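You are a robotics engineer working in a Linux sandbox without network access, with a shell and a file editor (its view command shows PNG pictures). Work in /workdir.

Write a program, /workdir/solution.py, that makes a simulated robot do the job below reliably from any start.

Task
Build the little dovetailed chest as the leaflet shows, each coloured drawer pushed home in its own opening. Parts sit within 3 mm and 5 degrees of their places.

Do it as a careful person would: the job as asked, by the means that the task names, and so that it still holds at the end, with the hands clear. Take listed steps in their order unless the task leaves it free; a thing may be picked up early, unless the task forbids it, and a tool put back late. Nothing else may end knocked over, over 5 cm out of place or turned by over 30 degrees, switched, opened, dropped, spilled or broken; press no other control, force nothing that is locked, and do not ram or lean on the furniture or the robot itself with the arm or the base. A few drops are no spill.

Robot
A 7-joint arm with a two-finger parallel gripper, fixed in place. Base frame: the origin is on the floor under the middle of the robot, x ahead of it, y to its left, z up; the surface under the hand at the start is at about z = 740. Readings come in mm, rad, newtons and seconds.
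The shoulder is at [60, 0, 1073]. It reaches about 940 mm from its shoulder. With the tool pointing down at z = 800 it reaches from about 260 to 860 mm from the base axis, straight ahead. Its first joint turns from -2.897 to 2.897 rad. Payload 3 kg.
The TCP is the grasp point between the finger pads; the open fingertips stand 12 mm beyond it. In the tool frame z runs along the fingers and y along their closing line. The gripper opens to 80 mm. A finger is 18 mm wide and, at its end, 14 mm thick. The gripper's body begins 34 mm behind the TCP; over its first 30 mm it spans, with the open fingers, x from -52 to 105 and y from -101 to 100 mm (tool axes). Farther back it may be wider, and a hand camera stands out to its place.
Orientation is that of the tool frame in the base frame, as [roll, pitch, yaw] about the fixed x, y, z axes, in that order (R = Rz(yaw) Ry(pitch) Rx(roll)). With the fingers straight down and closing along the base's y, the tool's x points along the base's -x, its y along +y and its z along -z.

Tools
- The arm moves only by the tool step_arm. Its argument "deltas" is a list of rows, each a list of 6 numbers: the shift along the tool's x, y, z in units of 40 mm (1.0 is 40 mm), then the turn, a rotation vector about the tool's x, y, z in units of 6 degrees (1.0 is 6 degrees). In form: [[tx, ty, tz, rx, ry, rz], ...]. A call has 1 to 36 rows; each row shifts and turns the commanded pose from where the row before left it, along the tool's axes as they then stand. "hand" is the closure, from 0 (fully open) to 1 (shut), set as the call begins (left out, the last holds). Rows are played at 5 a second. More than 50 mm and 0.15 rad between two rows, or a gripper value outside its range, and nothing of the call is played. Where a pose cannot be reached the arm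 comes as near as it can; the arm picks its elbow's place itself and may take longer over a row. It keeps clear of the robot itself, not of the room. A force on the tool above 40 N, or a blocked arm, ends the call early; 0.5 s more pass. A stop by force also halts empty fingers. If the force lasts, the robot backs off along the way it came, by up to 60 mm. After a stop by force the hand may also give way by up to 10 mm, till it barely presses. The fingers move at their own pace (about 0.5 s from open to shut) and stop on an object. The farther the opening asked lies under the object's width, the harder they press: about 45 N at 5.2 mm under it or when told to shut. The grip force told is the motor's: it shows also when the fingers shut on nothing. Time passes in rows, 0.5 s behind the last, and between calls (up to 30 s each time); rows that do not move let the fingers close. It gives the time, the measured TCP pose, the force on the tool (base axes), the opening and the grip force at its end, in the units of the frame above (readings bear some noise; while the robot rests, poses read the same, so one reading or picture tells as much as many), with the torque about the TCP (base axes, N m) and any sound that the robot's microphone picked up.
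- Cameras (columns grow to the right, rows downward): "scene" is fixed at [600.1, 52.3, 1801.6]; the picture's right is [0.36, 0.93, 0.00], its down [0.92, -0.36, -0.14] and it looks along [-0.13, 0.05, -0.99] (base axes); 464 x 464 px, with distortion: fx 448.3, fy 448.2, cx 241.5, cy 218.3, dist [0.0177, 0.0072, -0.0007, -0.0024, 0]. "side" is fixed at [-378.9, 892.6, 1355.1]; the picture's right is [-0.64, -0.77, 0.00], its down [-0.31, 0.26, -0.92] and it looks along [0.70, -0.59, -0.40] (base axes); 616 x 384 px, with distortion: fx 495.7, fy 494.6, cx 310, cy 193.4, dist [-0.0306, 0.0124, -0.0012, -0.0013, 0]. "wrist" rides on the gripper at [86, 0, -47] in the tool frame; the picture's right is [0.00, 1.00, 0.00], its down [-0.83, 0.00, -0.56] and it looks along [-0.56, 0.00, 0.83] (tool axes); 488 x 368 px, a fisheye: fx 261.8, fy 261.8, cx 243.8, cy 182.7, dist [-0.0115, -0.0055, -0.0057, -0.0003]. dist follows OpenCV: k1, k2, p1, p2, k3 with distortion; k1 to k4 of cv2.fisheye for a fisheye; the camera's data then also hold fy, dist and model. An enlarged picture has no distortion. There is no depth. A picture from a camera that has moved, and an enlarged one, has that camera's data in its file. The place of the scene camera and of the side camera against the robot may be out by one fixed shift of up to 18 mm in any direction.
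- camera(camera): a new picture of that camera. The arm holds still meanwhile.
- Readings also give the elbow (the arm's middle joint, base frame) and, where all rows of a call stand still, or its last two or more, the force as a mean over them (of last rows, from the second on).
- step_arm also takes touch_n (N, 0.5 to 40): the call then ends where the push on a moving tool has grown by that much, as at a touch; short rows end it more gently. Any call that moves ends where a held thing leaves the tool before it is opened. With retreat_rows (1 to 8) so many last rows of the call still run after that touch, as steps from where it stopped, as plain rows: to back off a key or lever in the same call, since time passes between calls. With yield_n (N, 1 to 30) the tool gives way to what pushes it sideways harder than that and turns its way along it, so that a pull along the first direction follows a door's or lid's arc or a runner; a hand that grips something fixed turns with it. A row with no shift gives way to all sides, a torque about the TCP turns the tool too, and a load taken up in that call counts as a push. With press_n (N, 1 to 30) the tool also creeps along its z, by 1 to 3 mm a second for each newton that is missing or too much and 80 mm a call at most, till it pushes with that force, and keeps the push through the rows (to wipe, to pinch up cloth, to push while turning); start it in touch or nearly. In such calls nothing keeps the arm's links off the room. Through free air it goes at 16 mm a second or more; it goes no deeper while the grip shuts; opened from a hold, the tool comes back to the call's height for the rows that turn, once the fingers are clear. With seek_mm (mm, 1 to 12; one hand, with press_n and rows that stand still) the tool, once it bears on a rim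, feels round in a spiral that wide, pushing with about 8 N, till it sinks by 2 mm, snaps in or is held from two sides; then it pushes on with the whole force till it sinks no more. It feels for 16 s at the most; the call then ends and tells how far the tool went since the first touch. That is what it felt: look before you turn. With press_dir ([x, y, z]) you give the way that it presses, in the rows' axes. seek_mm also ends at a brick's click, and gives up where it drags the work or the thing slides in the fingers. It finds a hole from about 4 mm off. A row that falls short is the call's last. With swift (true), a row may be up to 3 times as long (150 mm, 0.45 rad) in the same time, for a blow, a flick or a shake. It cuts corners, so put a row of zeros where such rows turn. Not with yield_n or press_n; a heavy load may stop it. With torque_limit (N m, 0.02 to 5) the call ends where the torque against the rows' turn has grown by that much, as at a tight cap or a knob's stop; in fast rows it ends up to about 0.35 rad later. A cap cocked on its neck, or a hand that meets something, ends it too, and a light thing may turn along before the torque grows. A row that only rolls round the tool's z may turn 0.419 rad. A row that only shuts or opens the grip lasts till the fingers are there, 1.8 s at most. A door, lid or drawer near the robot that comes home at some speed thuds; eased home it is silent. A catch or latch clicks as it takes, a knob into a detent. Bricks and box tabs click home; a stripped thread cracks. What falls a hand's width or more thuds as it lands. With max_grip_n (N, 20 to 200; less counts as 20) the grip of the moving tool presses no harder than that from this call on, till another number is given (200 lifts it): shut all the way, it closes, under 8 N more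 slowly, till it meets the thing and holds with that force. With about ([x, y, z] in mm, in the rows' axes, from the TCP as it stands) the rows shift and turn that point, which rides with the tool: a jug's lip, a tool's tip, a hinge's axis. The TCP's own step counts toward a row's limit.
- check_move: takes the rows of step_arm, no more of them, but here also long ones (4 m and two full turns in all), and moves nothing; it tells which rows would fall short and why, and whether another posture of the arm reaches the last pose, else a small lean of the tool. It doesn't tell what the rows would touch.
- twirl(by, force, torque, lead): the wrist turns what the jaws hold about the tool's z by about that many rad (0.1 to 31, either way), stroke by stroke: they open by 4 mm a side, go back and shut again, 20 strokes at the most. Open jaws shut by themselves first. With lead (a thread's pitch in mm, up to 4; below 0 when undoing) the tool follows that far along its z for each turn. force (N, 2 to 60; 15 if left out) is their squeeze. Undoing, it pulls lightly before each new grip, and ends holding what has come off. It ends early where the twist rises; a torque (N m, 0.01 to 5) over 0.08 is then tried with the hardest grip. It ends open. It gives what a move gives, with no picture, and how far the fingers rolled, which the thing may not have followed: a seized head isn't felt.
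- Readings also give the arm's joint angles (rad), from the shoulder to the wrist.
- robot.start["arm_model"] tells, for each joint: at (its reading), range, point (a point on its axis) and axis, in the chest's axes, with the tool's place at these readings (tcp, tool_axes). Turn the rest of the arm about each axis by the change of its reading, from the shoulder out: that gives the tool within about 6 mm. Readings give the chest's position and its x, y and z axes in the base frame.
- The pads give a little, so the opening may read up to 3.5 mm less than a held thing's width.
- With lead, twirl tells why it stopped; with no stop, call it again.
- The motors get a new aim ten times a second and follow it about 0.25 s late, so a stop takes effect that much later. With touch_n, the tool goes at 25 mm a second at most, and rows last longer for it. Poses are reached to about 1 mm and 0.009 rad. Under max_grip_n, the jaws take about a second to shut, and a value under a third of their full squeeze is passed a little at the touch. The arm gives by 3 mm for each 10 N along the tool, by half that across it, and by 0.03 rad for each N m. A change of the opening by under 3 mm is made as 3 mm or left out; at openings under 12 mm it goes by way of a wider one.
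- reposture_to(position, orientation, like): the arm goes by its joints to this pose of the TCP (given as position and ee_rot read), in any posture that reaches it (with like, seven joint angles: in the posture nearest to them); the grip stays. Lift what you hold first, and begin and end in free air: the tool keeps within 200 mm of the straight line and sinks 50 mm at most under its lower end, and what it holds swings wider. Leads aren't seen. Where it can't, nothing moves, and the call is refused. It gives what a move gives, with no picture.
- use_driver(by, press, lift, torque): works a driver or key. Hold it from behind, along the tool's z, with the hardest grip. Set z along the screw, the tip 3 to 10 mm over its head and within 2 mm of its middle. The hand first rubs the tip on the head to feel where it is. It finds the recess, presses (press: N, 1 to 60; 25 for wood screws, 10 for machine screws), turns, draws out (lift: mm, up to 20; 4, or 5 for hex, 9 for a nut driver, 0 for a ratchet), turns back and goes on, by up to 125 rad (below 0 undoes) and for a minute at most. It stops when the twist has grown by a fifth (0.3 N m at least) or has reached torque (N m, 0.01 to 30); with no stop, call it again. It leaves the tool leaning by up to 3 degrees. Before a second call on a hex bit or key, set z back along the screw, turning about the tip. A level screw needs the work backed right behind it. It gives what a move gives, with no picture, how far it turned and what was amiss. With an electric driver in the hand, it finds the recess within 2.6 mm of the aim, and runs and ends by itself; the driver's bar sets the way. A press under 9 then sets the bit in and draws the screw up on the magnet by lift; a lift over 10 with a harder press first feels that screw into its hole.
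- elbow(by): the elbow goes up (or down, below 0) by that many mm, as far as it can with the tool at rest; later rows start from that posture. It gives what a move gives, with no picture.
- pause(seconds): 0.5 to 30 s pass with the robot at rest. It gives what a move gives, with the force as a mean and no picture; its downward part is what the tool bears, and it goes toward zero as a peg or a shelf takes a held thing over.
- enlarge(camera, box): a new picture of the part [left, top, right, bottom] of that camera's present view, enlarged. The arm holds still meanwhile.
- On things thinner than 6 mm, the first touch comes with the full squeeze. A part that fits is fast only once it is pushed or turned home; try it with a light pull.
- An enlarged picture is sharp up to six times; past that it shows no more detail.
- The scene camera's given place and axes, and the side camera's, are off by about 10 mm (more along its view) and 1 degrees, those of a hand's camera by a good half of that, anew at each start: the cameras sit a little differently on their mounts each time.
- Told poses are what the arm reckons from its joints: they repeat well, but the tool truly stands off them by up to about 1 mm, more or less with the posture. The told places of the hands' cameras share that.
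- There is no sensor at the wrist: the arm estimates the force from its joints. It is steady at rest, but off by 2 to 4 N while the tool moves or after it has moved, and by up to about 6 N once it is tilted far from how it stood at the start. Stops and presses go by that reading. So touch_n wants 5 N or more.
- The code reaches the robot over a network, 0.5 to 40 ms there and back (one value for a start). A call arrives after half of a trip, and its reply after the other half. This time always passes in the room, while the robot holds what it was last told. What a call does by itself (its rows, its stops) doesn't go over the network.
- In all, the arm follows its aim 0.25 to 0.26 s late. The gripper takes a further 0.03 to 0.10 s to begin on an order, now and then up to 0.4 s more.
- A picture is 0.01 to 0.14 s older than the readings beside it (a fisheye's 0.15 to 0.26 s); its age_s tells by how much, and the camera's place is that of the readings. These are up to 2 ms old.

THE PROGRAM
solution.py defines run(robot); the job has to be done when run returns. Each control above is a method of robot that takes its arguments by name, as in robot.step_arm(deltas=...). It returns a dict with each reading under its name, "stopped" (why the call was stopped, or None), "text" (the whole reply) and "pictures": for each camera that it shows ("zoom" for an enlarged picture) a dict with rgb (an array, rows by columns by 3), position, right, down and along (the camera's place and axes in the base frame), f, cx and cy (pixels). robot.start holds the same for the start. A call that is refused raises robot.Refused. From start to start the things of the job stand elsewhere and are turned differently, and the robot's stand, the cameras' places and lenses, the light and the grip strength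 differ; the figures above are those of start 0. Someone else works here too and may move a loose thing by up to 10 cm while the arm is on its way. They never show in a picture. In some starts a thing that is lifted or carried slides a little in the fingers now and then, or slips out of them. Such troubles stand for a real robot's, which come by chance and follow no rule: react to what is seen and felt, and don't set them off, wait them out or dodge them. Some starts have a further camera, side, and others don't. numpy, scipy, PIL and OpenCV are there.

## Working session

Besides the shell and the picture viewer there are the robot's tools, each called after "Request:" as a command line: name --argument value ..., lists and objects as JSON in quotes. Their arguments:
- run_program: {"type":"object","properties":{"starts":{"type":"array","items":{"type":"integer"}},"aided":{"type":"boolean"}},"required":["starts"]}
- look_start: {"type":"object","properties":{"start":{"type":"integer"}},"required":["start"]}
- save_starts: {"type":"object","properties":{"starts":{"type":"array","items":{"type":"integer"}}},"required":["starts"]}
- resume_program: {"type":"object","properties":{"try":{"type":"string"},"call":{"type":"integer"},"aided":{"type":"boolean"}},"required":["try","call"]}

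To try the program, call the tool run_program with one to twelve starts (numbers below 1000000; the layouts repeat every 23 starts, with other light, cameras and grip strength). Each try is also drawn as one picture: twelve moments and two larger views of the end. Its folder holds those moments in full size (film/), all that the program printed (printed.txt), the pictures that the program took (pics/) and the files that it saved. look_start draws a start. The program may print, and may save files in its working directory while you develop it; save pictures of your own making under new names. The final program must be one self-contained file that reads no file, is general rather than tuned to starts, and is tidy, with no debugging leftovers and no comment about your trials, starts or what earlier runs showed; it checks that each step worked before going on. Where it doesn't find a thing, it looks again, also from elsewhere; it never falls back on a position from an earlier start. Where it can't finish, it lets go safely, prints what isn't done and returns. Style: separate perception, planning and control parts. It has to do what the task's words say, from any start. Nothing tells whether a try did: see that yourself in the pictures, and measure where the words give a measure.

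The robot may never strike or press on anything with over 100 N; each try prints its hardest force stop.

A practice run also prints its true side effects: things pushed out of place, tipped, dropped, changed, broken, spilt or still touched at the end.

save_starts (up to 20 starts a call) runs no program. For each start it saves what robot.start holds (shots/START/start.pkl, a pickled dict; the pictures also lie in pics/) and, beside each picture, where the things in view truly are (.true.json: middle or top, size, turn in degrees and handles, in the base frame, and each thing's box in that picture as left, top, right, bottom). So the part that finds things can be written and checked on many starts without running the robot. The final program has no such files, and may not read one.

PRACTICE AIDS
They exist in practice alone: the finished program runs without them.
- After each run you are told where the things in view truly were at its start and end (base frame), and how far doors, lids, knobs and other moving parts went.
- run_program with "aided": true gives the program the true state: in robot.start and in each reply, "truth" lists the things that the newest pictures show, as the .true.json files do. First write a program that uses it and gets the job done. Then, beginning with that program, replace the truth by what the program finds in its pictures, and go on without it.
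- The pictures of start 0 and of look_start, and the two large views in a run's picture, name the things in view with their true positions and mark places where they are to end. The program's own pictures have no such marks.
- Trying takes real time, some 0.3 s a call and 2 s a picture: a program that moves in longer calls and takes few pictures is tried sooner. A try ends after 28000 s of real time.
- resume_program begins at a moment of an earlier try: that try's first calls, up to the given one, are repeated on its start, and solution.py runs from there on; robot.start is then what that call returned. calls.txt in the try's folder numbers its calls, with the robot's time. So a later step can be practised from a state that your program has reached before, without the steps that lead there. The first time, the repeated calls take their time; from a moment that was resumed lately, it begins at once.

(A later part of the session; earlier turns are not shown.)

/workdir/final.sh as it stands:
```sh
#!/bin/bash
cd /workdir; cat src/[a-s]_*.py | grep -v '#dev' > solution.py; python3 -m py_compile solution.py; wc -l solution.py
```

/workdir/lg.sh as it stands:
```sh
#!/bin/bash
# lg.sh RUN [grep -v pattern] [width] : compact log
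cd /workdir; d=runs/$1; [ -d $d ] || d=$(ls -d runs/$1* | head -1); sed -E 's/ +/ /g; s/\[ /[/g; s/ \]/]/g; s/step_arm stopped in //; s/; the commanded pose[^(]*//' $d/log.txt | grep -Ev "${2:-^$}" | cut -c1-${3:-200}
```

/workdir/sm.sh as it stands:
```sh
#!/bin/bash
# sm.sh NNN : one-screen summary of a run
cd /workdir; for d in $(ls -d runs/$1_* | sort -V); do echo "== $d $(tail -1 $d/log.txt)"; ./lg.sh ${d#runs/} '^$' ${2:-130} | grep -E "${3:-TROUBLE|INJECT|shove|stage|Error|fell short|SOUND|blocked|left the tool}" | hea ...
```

Request:
run_program --starts '[108,109,112,113,114,115,116,117,118,119,120,121]'

```text
start 108: the program ran to its end; ended at 786 s after 493 calls; force stops 0; side effects: none; picture: runs/043_start108/film.png
truly, at the start (base frame, mm): chest base middle [710.0, 96.0, 753.0], turned 51.0 degrees; chest side middle [710.0, 491.0, 803.0], turned 90.0 degrees; chest side middle [710.0, 427.0, 803.0], turned -90.0 degrees; chest back panel middle [618.0, 442.0, 791.0], turned -90.0 degrees; chest divider middle [530.0, 322.0, 772.0], turned -90.0 degrees; chest shelf middle [517.0, 535.0, 771.0], turned 37.0 degrees; chest top middle [743.0, 299.0, 768.0], turned 56.0 degrees; red brad drawer middle [722.0, -230.0, 769.0], turned 15.0 degrees; yellow brad drawer middle [472.0, -12.0, 765.0], turned -130.0 degrees; blue brad drawer middle [493.0, -237.0, 769.0], turned 119.0 degrees; green brad drawer middle [618.0, -173.0, 769.0], turned -139.0 degrees; carcase board middle [620.0, 397.0, 751.0], turned -90.0 degrees
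truly, at the end (base frame, mm): chest base middle [711.0, 98.0, 753.0], turned 7.0 degrees; chest side middle [646.0, 91.0, 806.0], turned -173.0 degrees; chest side middle [777.0, 106.0, 806.0], turned 7.0 degrees; chest back panel middle [707.0, 137.0, 806.0], turned -173.0 degrees; chest divider middle [712.0, 93.0, 782.0], turned -173.0 degrees; chest shelf middle [712.0, 94.0, 824.0], turned 7.0 degrees; chest top middle [712.0, 98.0, 864.0], turned 7.0 degrees; red brad drawer middle [681.0, 83.0, 784.0], turned 7.0 degrees; yellow brad drawer middle [744.0, 90.0, 784.0], turned 7.0 degrees; blue brad drawer middle [681.0, 83.0, 827.0], turned 7.0 degrees; green brad drawer middle [744.0, 90.0, 827.0], turned 7.0 degrees; chest leaflet middle [956.0, 87.0, 873.0], turned -88.0 degrees; drawer board middle [620.0, -133.0, 745.0], turned -90.0 degrees

start 109: the program ran to its end; ended at 968 s after 527 calls; force stops 0; side effects: none; picture: runs/043_start109/film.png
truly, at the start (base frame, mm): chest base middle [565.0, 307.0, 753.0], turned 53.0 degrees; chest side middle [555.0, 644.0, 803.0], turned 88.0 degrees; chest side middle [553.0, 580.0, 803.0], turned -92.0 degrees; chest back panel middle [461.0, 598.0, 791.0], turned -92.0 degrees; chest divider middle [370.0, 481.0, 772.0], turned -92.0 degrees; chest shelf middle [365.0, 645.0, 772.0], turned -20.0 degrees; chest top middle [520.0, 483.0, 768.0], turned -2.0 degrees; red brad drawer middle [558.0, 9.0, 769.0], turned -159.0 degrees; yellow brad drawer middle [447.0, 38.0, 769.0], turned -161.0 degrees; blue brad drawer middle [406.0, -86.0, 769.0], turned 113.0 degrees; green brad drawer middle [576.0, 140.0, 766.0], turned -106.0 degrees; carcase board middle [462.0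, 553.0, 751.0], turned -92.0 degrees
truly, at the end (base frame, mm): chest base middle [480.0, 250.0, 753.0], turned 129.0 degrees; chest side middle [521.0, 198.0, 806.0], turned -52.0 degrees; chest side middle [439.0, 301.0, 806.0], turned 129.0 degrees; chest back panel middle [450.0, 225.0, 806.0], turned -51.0 degrees; chest divider middle [484.0, 253.0, 782.0], turned -51.0 degrees; chest shelf middle [484.0, 252.0, 824.0], turned -52.0 degrees; chest top middle [480.0, 250.0, 863.0], turned 129.0 degrees; red brad drawer middle [509.0, 232.0, 784.0], turned 128.0 degrees; yellow brad drawer middle [470.0, 281.0, 784.0], turned 129.0 degrees; blue brad drawer middle [509.0, 232.0, 827.0], turned 128.0 degrees; green brad drawer middle [470.0, 281.0, 827.0], turned 129.0 degrees; chest leaflet middle [800.0, 318.0, 873.0], turned -94.0 degrees; carcase board middle [462.0, 553.0, 751.0], turned -92.0 degrees; drawer board middle [453.0, 16.0, 745.0], turned -88.0 degrees

start 112: the program ran to its end; ended at 784 s after 472 calls; force stops 0; side effects: none; picture: runs/043_start112/film.png
truly, at the start (base frame, mm): chest base middle [484.0, 292.0, 753.0], turned 163.0 degrees; chest side middle [550.0, 666.0, 803.0], turned 101.0 degrees; chest side middle [563.0, 603.0, 803.0], turned -79.0 degrees; chest back panel middle [470.0, 600.0, 791.0], turned -79.0 degrees; chest divider middle [407.0, 465.0, 772.0], turned -79.0 degrees; chest shelf middle [379.0, 560.0, 772.0], turned 63.0 degrees; chest top middle [589.0, 461.0, 768.0], turned -160.0 degrees; red brad drawer middle [607.0, -55.0, 769.0], turned 60.0 degrees; yellow brad drawer middle [326.0, 135.0, 766.0], turned -120.0 degrees; blue brad drawer middle [450.0, -35.0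, 769.0], turned -63.0 degrees; green brad drawer middle [581.0, 116.0, 769.0], turned -160.0 degrees; drawer board middle [477.0, 31.0, 745.0], turned -89.0 degrees; chest leaflet middle [826.0, 249.0, 873.0], turned -94.0 degrees; carcase board middle [480.0, 556.0, 751.0], turned -79.0 degrees
truly, at the end (base frame, mm): chest base middle [482.0, 291.0, 753.0], turned 133.0 degrees; chest side middle [527.0, 242.0, 806.0], turned -47.0 degrees; chest side middle [437.0, 339.0, 806.0], turned 133.0 degrees; chest back panel middle [453.0, 264.0, 806.0], turned -47.0 degrees; chest divider middle [486.0, 294.0, 782.0], turned -47.0 degrees; chest shelf middle [485.0, 294.0, 824.0], turned 133.0 degrees; chest top middle [482.0, 291.0, 864.0], turned -47.0 degrees; red brad drawer middle [512.0, 275.0, 784.0], turned 133.0 degrees; yellow brad drawer middle [469.0, 322.0, 784.0], turned 133.0 degrees; blue brad drawer middle [512.0, 276.0, 827.0], turned 133.0 degrees; green brad drawer middle [469.0, 322.0, 827.0], turned 133.0 degrees; carcase board middle [480.0, 556.0, 751.0], turned -79.0 degrees; chest leaflet middle [826.0, 249.0, 873.0], turned -94.0 degrees; drawer board middle [477.0, 31.0, 745.0], turned -89.0 degrees

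start 113: the program ran to its end; ended at 808 s after 480 calls; force stops 0; side effects: none; picture: runs/043_start113/film.png
truly, at the start (base frame, mm): chest base middle [326.0, 575.0, 753.0], turned -141.0 degrees; chest side middle [60.0, 829.0, 803.0], turned 147.0 degrees; chest side middle [113.0, 794.0, 803.0], turned -33.0 degrees; chest back panel middle [50.0, 725.0, 791.0], turned -33.0 degrees; chest divider middle [102.0, 586.0, 772.0], turned -33.0 degrees; chest shelf middle [-21.0, 659.0, 772.0], turned -174.0 degrees; chest top middle [206.0, 708.0, 768.0], turned 139.0 degrees; red brad drawer middle [568.0, 418.0, 769.0], turned 136.0 degrees; yellow brad drawer middle [296.0, 299.0, 765.0], turned 48.0 degrees; blue brad drawer middle [466.0, 324.0, 769.0], turned 148.0 degrees; green brad drawer middle [441.0, 440.0, 769.0], turned 163.0 degrees; drawer board middle [472.0, 337.0, 745.0], turned -44.0 degrees; chest leaflet middle [497.0, 793.0, 873.0], turned -45.0 degrees
truly, at the end (base frame, mm): chest base middle [265.0, 483.0, 753.0], turned 175.0 degrees; chest side middle [331.0, 477.0, 806.0], turned -5.0 degrees; chest side middle [199.0, 488.0, 806.0], turned 176.0 degrees; chest back panel middle [261.0, 443.0, 806.0], turned -5.0 degrees; chest divider middle [265.0, 488.0, 782.0], turned -5.0 degrees; chest shelf middle [265.0, 487.0, 824.0], turned -5.0 degrees; chest top middle [265.0, 482.0, 864.0], turned 175.0 degrees; red brad drawer middle [297.0, 492.0, 784.0], turned 175.0 degrees; yellow brad drawer middle [234.0, 497.0, 784.0], turned 175.0 degrees; blue brad drawer middle [297.0, 492.0, 827.0], turned 175.0 degrees; green brad drawer middle [234.0, 497.0, 827.0], turned 175.0 degrees; drawer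 board middle [472.0, 337.0, 745.0], turned -44.0 degrees; carcase board middle [89.0, 702.0, 751.0], turned -33.0 degrees; chest leaflet middle [497.0, 793.0, 873.0], turned -45.0 degrees

start 114: the program ran to its end; ended at 757 s after 476 calls; force stops 0; side effects: none; picture: runs/043_start114/film.png
truly, at the start (base frame, mm): chest base middle [302.0, 538.0, 753.0], turned 73.0 degrees; chest side middle [14.0, 822.0, 803.0], turned 143.0 degrees; chest side middle [65.0, 784.0, 803.0], turned -37.0 degrees; chest back panel middle [-3.0, 719.0, 791.0], turned -37.0 degrees; chest divider middle [39.0, 577.0, 772.0], turned -37.0 degrees; chest shelf middle [-79.0, 638.0, 772.0], turned 152.0 degrees; chest top middle [189.0, 741.0, 768.0], turned 57.0 degrees; red brad drawer middle [601.0, 309.0, 765.0], turned -45.0 degrees; yellow brad drawer middle [346.0, 319.0, 769.0], turned 43.0 degrees; blue brad drawer middle [419.0, 239.0, 769.0], turned -48.0 degrees; green brad drawer middle [454.0, 421.0, 769.0], turned 6.0 degrees; carcase board middle [34.0, 694.0, 751.0], turned -37.0 degrees; chest leaflet middle [448.0, 781.0, 873.0], turned -49.0 degrees
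truly, at the end (base frame, mm): chest base middle [244.0, 510.0, 753.0], turned 101.0 degrees; chest side middle [257.0, 445.0, 806.0], turned -79.0 degrees; chest side middle [231.0, 575.0, 806.0], turned 101.0 degrees; chest back panel middle [205.0, 503.0, 806.0], turned -79.0 degrees; chest divider middle [249.0, 511.0, 782.0], turned -79.0 degrees; chest shelf middle [249.0, 511.0, 824.0], turned 101.0 degrees; chest top middle [244.0, 510.0, 864.0], turned 101.0 degrees; red brad drawer middle [262.0, 481.0, 784.0], turned 101.0 degrees; yellow brad drawer middle [249.0, 542.0, 784.0], turned 101.0 degrees; blue brad drawer middle [262.0, 481.0, 827.0], turned 101.0 degrees; green brad drawer middle [249.0, 543.0, 827.0], turned 101.0 degrees; chest leaflet middle [448.0, 781.0, 873.0], turned -49.0 degrees; drawer board middle [433.0, 322.0, 745.0], turned -48.0 degrees; carcase board middle [34.0, 694.0, 751.0], turned -37.0 degrees

start 115: the program ran to its end; ended at 818 s after 490 calls; force stops 0; side effects: none; picture: runs/043_start115/film.png
truly, at the start (base frame, mm): chest base middle [590.0, 64.0, 753.0], turned 150.0 degrees; chest side middle [592.0, 469.0, 803.0], turned 76.0 degrees; chest side middle [577.0, 406.0, 803.0], turned -104.0 degrees; chest back panel middle [491.0, 444.0, 791.0], turned -104.0 degrees; chest divider middle [376.0, 349.0, 772.0], turned -104.0 degrees; chest shelf middle [386.0, 478.0, 772.0], turned 25.0 degrees; chest top middle [565.0, 293.0, 768.0], turned -90.0 degrees; red brad drawer middle [616.0, -245.0, 769.0], turned 167.0 degrees; yellow brad drawer middle [448.0, -118.0, 769.0], turned 22.0 degrees; blue brad drawer middle [463.0, -298.0, 766.0], turned -112.0 degrees;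 green brad drawer middle [601.0, -120.0, 769.0], turned -175.0 degrees; carcase board middle [482.0, 399.0, 751.0], turned -104.0 degrees
truly, at the end (base frame, mm): chest base middle [496.0, 64.0, 753.0], turned 90.0 degrees; chest side middle [496.0, -2.0, 806.0], turned -90.0 degrees; chest side middle [495.0, 131.0, 806.0], turned 90.0 degrees; chest back panel middle [456.0, 65.0, 806.0], turned -90.0 degrees; chest divider middle [500.0, 64.0, 782.0], turned -90.0 degrees; chest shelf middle [500.0, 64.0, 824.0], turned 90.0 degrees; chest top middle [495.0, 64.0, 864.0], turned -90.0 degrees; red brad drawer middle [507.0, 33.0, 784.0], turned 90.0 degrees; yellow brad drawer middle [507.0, 96.0, 784.0], turned 90.0 degrees; blue brad drawer middle [507.0, 32.0, 827.0], turned 90.0 degrees; green brad drawer middle [507.0, 96.0, 827.0], turned 90.0 degrees; chest leaflet middle [827.0, 133.0, 873.0], turned -88.0 degrees; drawer board middle [499.0, -184.0, 745.0], turned -100.0 degrees; carcase board middle [482.0, 400.0, 751.0], turned -104.0 degrees

start 116: the program ran to its end; ended at 812 s after 492 calls; force stops 0; side effects: none; picture: runs/043_start116/film.png
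truly, at the start (base frame, mm): chest base middle [524.0, 181.0, 753.0], turned -25.0 degrees; chest side middle [608.0, 521.0, 803.0], turned 84.0 degrees; chest side middle [601.0, 457.0, 803.0], turned -96.0 degrees; chest back panel middle [511.0, 482.0, 791.0], turned -96.0 degrees; chest divider middle [412.0, 371.0, 772.0], turned -96.0 degrees; chest shelf middle [424.0, 579.0, 771.0], turned -40.0 degrees; chest top middle [562.0, 363.0, 768.0], turned -6.0 degrees; red brad drawer middle [635.0, -110.0, 769.0], turned -101.0 degrees; yellow brad drawer middle [391.0, 13.0, 769.0], turned -173.0 degrees; blue brad drawer middle [393.0, -103.0, 769.0], turned -45.0 degrees; green brad drawer middle [630.0, 3.0, 769.0], turned 50.0 degrees; carcase board middle [509.0, 437.0, 751.0], turned -96.0 degrees
truly, at the end (base frame, mm): chest base middle [524.0, 152.0, 753.0], turned 95.0 degrees; chest side middle [530.0, 87.0, 806.0], turned -85.0 degrees; chest side middle [518.0, 219.0, 806.0], turned 96.0 degrees; chest back panel middle [485.0, 148.0, 806.0], turned -85.0 degrees; chest divider middle [529.0, 153.0, 782.0], turned -85.0 degrees; chest shelf middle [528.0, 153.0, 824.0], turned -85.0 degrees; chest top middle [524.0, 153.0, 864.0], turned -85.0 degrees; red brad drawer middle [538.0, 122.0, 784.0], turned 95.0 degrees; yellow brad drawer middle [532.0, 185.0, 784.0], turned 95.0 degrees; blue brad drawer middle [538.0, 123.0, 827.0], turned 95.0 degrees; green brad drawer middle [532.0, 186.0, 827.0], turned 95.0 degrees; chest leaflet middle [869.0, 197.0, 873.0], turned -93.0 degrees; drawer board middle [505.0, -51.0, 745.0], turned -89.0 degrees; carcase board middle [509.0, 437.0, 751.0], turned -96.0 degrees

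start 117: the program ran to its end; ended at 866 s after 502 calls; force stops 0; side effects: none; picture: runs/043_start117/film.png
truly, at the start (base frame, mm): chest base middle [271.0, 528.0, 753.0], turned -109.0 degrees; chest side middle [53.0, 853.0, 803.0], turned 139.0 degrees; chest side middle [101.0, 811.0, 803.0], turned -41.0 degrees; chest back panel middle [30.0, 751.0, 791.0], turned -41.0 degrees; chest divider middle [63.0, 606.0, 772.0], turned -41.0 degrees; chest shelf middle [-96.0, 736.0, 772.0], turned 1.0 degrees; chest top middle [195.0, 768.0, 768.0], turned 51.0 degrees; red brad drawer middle [587.0, 363.0, 769.0], turned -60.0 degrees; yellow brad drawer middle [331.0, 256.0, 765.0], turned -11.0 degrees; blue brad drawer middle [396.0, 189.0, 765.0], turned -56.0 degrees; green brad drawer middle [412.0, 460.0, 766.0], turned -122.0 degrees; carcase board middle [65.0, 723.0, 751.0], turned -41.0 degrees; drawer board middle [462.0, 344.0, 745.0], turned -45.0 degrees
truly, at the end (base frame, mm): chest base middle [207.0, 493.0, 753.0], turned 146.0 degrees; chest side middle [262.0, 456.0, 806.0], turned -34.0 degrees; chest side middle [151.0, 530.0, 806.0], turned 146.0 degrees; chest back panel middle [184.0, 460.0, 806.0], turned -34.0 degrees; chest divider middle [210.0, 497.0, 782.0], turned -34.0 degrees; chest shelf middle [209.0, 496.0, 824.0], turned -34.0 degrees; chest top middle [206.0, 493.0, 864.0], turned 146.0 degrees; red brad drawer middle [239.0, 485.0, 784.0], turned 146.0 degrees; yellow brad drawer middle [187.0, 520.0, 784.0], turned 146.0 degrees; blue brad drawer middle [239.0, 485.0, 827.0], turned 146.0 degrees; green brad drawer middle [187.0, 519.0, 827.0], turned 146.0 degrees; carcase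 board middle [65.0, 723.0, 751.0], turned -41.0 degrees; chest leaflet middle [546.0, 694.0, 873.0], turned -37.0 degrees; drawer board middle [462.0, 344.0, 745.0], turned -45.0 degrees

start 118: the program ran to its end; ended at 800 s after 476 calls; force stops 0; side effects: none; picture: runs/043_start118/film.png
truly, at the start (base frame, mm): chest base middle [333.0, 447.0, 753.0], turned 150.0 degrees; chest side middle [112.0, 749.0, 803.0], turned 139.0 degrees; chest side middle [160.0, 707.0, 803.0], turned -41.0 degrees; chest back panel middle [89.0, 647.0, 791.0], turned -41.0 degrees; chest divider middle [123.0, 502.0, 772.0], turned -41.0 degrees; chest shelf middle [-7.0, 576.0, 772.0], turned 179.0 degrees; chest top middle [253.0, 650.0, 768.0], turned 165.0 degrees; red brad drawer middle [643.0, 279.0, 769.0], turned 72.0 degrees; yellow brad drawer middle [440.0, 243.0, 769.0], turned -128.0 degrees; blue brad drawer middle [467.0, 112.0, 769.0], turned -49.0 degrees; green brad drawer middle [484.0, 354.0, 769.0], turned -160.0 degrees; drawer board middle [514.0, 248.0, 745.0], turned -48.0 degrees
truly, at the end (base frame, mm): chest base middle [304.0, 415.0, 753.0], turned 151.0 degrees; chest side middle [362.0, 382.0, 806.0], turned -29.0 degrees; chest side middle [246.0, 447.0, 806.0], turned 151.0 degrees; chest back panel middle [284.0, 380.0, 806.0], turned -29.0 degrees; chest divider middle [307.0, 419.0, 782.0], turned -29.0 degrees; chest shelf middle [306.0, 419.0, 824.0], turned -29.0 degrees; chest top middle [304.0, 415.0, 863.0], turned 151.0 degrees; red brad drawer middle [337.0, 409.0, 784.0], turned 151.0 degrees; yellow brad drawer middle [282.0, 440.0, 784.0], turned 151.0 degrees; blue brad drawer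 middle [337.0, 409.0, 827.0], turned 151.0 degrees; green brad drawer middle [282.0, 440.0, 827.0], turned 151.0 degrees; chest leaflet middle [487.0, 715.0, 873.0], turned -48.0 degrees; carcase board middle [124.0, 620.0, 751.0], turned -41.0 degrees; drawer board middle [514.0, 248.0, 745.0], turned -48.0 degrees

start 119: the program ran to its end; ended at 767 s after 475 calls; force stops 0; side effects: none; picture: runs/043_start119/film.png
truly, at the start (base frame, mm): chest base middle [291.0, 436.0, 753.0], turned 39.0 degrees; chest side middle [56.0, 795.0, 803.0], turned 141.0 degrees; chest side middle [106.0, 754.0, 803.0], turned -39.0 degrees; chest back panel middle [36.0, 693.0, 791.0], turned -39.0 degrees; chest divider middle [73.0, 548.0, 772.0], turned -39.0 degrees; chest shelf middle [-61.0, 633.0, 772.0], turned -90.0 degrees; chest top middle [219.0, 692.0, 768.0], turned -145.0 degrees; red brad drawer middle [598.0, 282.0, 766.0], turned -172.0 degrees; yellow brad drawer middle [360.0, 269.0, 769.0], turned 104.0 degrees; blue brad drawer middle [506.0, 161.0, 769.0], turned -25.0 degrees; green brad drawer middle [465.0, 409.0, 769.0], turned -157.0 degrees; carcase board middle [72.0, 666.0, 751.0], turned -39.0 degrees
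truly, at the end (base frame, mm): chest base middle [290.0, 435.0, 753.0], turned 143.0 degrees; chest side middle [342.0, 395.0, 806.0], turned -37.0 degrees; chest side middle [236.0, 474.0, 806.0], turned 143.0 degrees; chest back panel middle [265.0, 403.0, 806.0], turned -37.0 degrees; chest divider middle [292.0, 439.0, 782.0], turned -37.0 degrees; chest shelf middle [292.0, 438.0, 824.0], turned -37.0 degrees; chest top middle [289.0, 435.0, 863.0], turned -37.0 degrees; red brad drawer middle [321.0, 425.0, 784.0], turned 143.0 degrees; yellow brad drawer middle [271.0, 463.0, 784.0], turned 143.0 degrees; blue brad drawer middle [321.0, 425.0, 827.0], turned 143.0 degrees; green brad drawer middle [271.0, 463.0, 827.0], turned 143.0 degrees; chest leaflet middle [541.0, 676.0, 873.0], turned -47.0 degrees; drawer board middle [470.0, 292.0, 745.0], turned -25.0 degrees; carcase board middle [72.0, 666.0, 751.0], turned -39.0 degrees

start 120: the program ran to its end; ended at 896 s after 518 calls; force stops 0; side effects: none; picture: runs/043_start120/film.png
truly, at the start (base frame, mm): chest base middle [417.0, 553.0, 753.0], turned -48.0 degrees; chest side middle [216.0, 840.0, 803.0], turned 118.0 degrees; chest side middle [246.0, 783.0, 803.0], turned -62.0 degrees; chest back panel middle [158.0, 753.0, 791.0], turned -62.0 degrees; chest divider middle [138.0, 606.0, 772.0], turned -62.0 degrees; chest shelf middle [81.0, 711.0, 772.0], turned -62.0 degrees; chest top middle [266.0, 683.0, 768.0], turned 28.0 degrees; red brad drawer middle [623.0, 345.0, 769.0], turned -164.0 degrees; yellow brad drawer middle [381.0, 282.0, 766.0], turned -153.0 degrees; blue brad drawer middle [515.0, 167.0, 767.0], turned -69.0 degrees; green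 brad drawer middle [510.0, 442.0, 769.0], turned -18.0 degrees
truly, at the end (base frame, mm): chest base middle [417.0, 583.0, 753.0], turned -108.0 degrees; chest side middle [438.0, 647.0, 806.0], turned 72.0 degrees; chest side middle [397.0, 520.0, 806.0], turned -108.0 degrees; chest back panel middle [455.0, 572.0, 806.0], turned 72.0 degrees; chest divider middle [412.0, 585.0, 782.0], turned 72.0 degrees; chest shelf middle [413.0, 585.0, 824.0], turned 72.0 degrees; chest top middle [417.0, 584.0, 864.0], turned -108.0 degrees; red brad drawer middle [416.0, 617.0, 784.0], turned -108.0 degrees; yellow brad drawer middle [397.0, 557.0, 784.0], turned -108.0 degrees; blue brad drawer middle [416.0, 618.0, 827.0], turned -108.0 degrees; green brad drawer middle [397.0, 557.0, 827.0], turned -108.0 degrees; chest leaflet middle [572.0, 768.0, 873.0], turned -43.0 degrees; carcase board middle [181.0, 714.0, 751.0], turned -62.0 degrees; drawer board middle [532.0, 344.0, 745.0], turned -45.0 degrees

start 121: the program ran to its end; ended at 762 s after 450 calls; force stops 0; side effects: none; picture: runs/043_start121/film.png
truly, at the start (base frame, mm): chest base middle [650.0, 104.0, 753.0], turned -12.0 degrees; chest side middle [621.0, 536.0, 803.0], turned 95.0 degrees; chest side middle [626.0, 472.0, 803.0], turned -85.0 degrees; chest back panel middle [533.0, 480.0, 791.0], turned -85.0 degrees; chest divider middle [455.0, 353.0, 772.0], turned -85.0 degrees; chest shelf middle [422.0, 491.0, 772.0], turned -95.0 degrees; chest top middle [655.0, 364.0, 768.0], turned -72.0 degrees; red brad drawer middle [659.0, -177.0, 769.0], turned -141.0 degrees; yellow brad drawer middle [398.0, -85.0, 769.0], turned 154.0 degrees; blue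 brad drawer middle [436.0, -206.0, 769.0], turned -92.0 degrees; green brad drawer middle [590.0, -46.0, 769.0], turned -137.0 degrees; drawer board middle [522.0, -122.0, 745.0], turned -82.0 degrees; chest leaflet middle [860.0, 80.0, 873.0], turned -92.0 degrees; carcase board middle [538.0, 435.0, 751.0], turned -85.0 degrees
truly, at the end (base frame, mm): chest base middle [563.0, 159.0, 753.0], turned 47.0 degrees; chest side middle [518.0, 112.0, 806.0], turned -134.0 degrees; chest side middle [609.0, 208.0, 806.0], turned 46.0 degrees; chest back panel middle [535.0, 187.0, 806.0], turned -134.0 degrees; chest divider middle [567.0, 156.0, 782.0], turned -134.0 degrees; chest shelf middle [567.0, 156.0, 824.0], turned -134.0 degrees; chest top middle [564.0, 160.0, 863.0], turned -134.0 degrees; red brad drawer middle [550.0, 129.0, 784.0], turned 46.0 degrees; yellow brad drawer middle [594.0, 175.0, 784.0], turned 46.0 degrees; blue brad drawer middle [550.0, 128.0, 827.0], turned 46.0 degrees; green brad drawer middle [594.0, 175.0, 827.0], turned 46.0 degrees; chest leaflet middle [860.0, 80.0, 873.0], turned -92.0 degrees; drawer board middle [522.0, -122.0, 745.0], turned -82.0 degrees; carcase board middle [538.0, 435.0, 751.0], turned -85.0 degrees
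```

```bash
cd /workdir && cp -r src bak/src_1030 && ./sm.sh 043 100 'TROUBLE|shove|Error|fell short|blocked|slid \[' 6
```

```text
== runs/043_start108 [493 786s] cpu 262.30 MB 236
== runs/043_start109 [527 968s] cpu 360.87 MB 263
[272 494s] TROUBLE the part has slipped out of the fingers
== runs/043_start112 [472 784s] cpu 272.89 MB 249
[308 526s] fell short True (98.60 131.34) [-0.82 -0.67 1.41 2.77 0.83 1.03 -0.53]
== runs/043_start113 [480 808s] cpu 284.77 MB 236
== runs/043_start114 [476 757s] cpu 271.62 MB 243
== runs/043_start115 [490 818s] cpu 297.10 MB 243
== runs/043_start116 [492 812s] cpu 296.73 MB 241
== runs/043_start117 [502 866s] cpu 314.12 MB 251
[426 714s] TROUBLE the green does not look as it did
[436 733s] TROUBLE the green is not where it was
== runs/043_start118 [476 800s] cpu 266.91 MB 233
== runs/043_start119 [475 767s] cpu 247.56 MB 241
== runs/043_start120 [518 896s] cpu 300.47 MB 234
== runs/043_start121 [450 762s] cpu 282.90 MB 241
```

View /workdir/runs/043_start109/film.png

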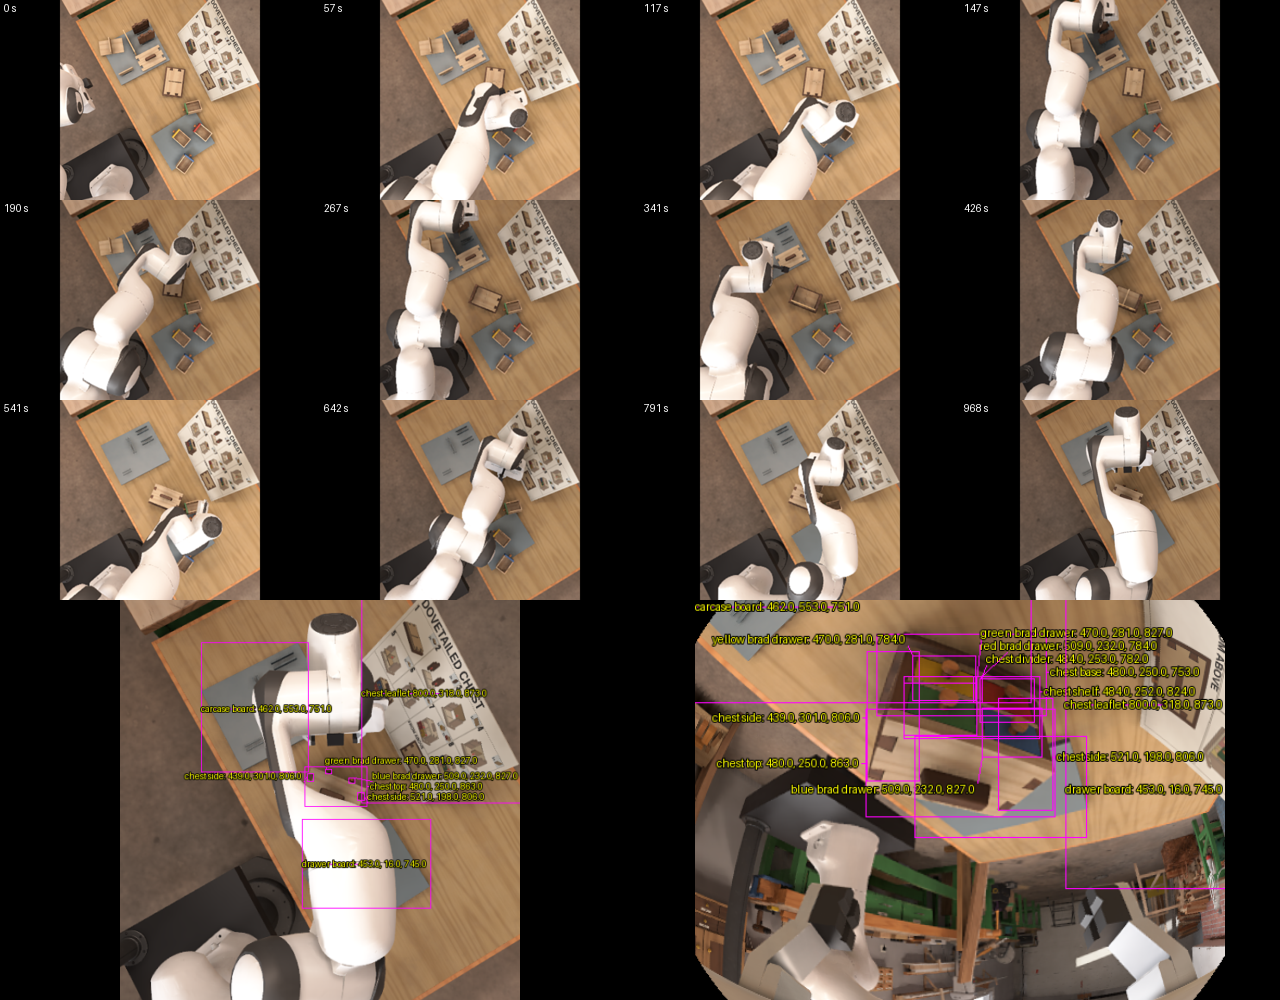

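```bash
cd /workdir && ./final.sh && python3 dev/unused.py && grep -n -E "open\(|pickle|log\(\"|show\(|truth|#dev|print\(" solution.py; cp solution.py bak/final_1.py
```

```text
2836 solution.py
unused def run
unused local set_loose {'self'}
unused local set_held {'self'}
unused name lit
unused name TOOL_SPREAD
undefined set()
long []
2833:        print("The chest is built and its drawers are home.")
2835:        print(f"Gave up: {trouble}. Not done: {', '.join(builder.still_to_do()) or 'the last check'}.")
```

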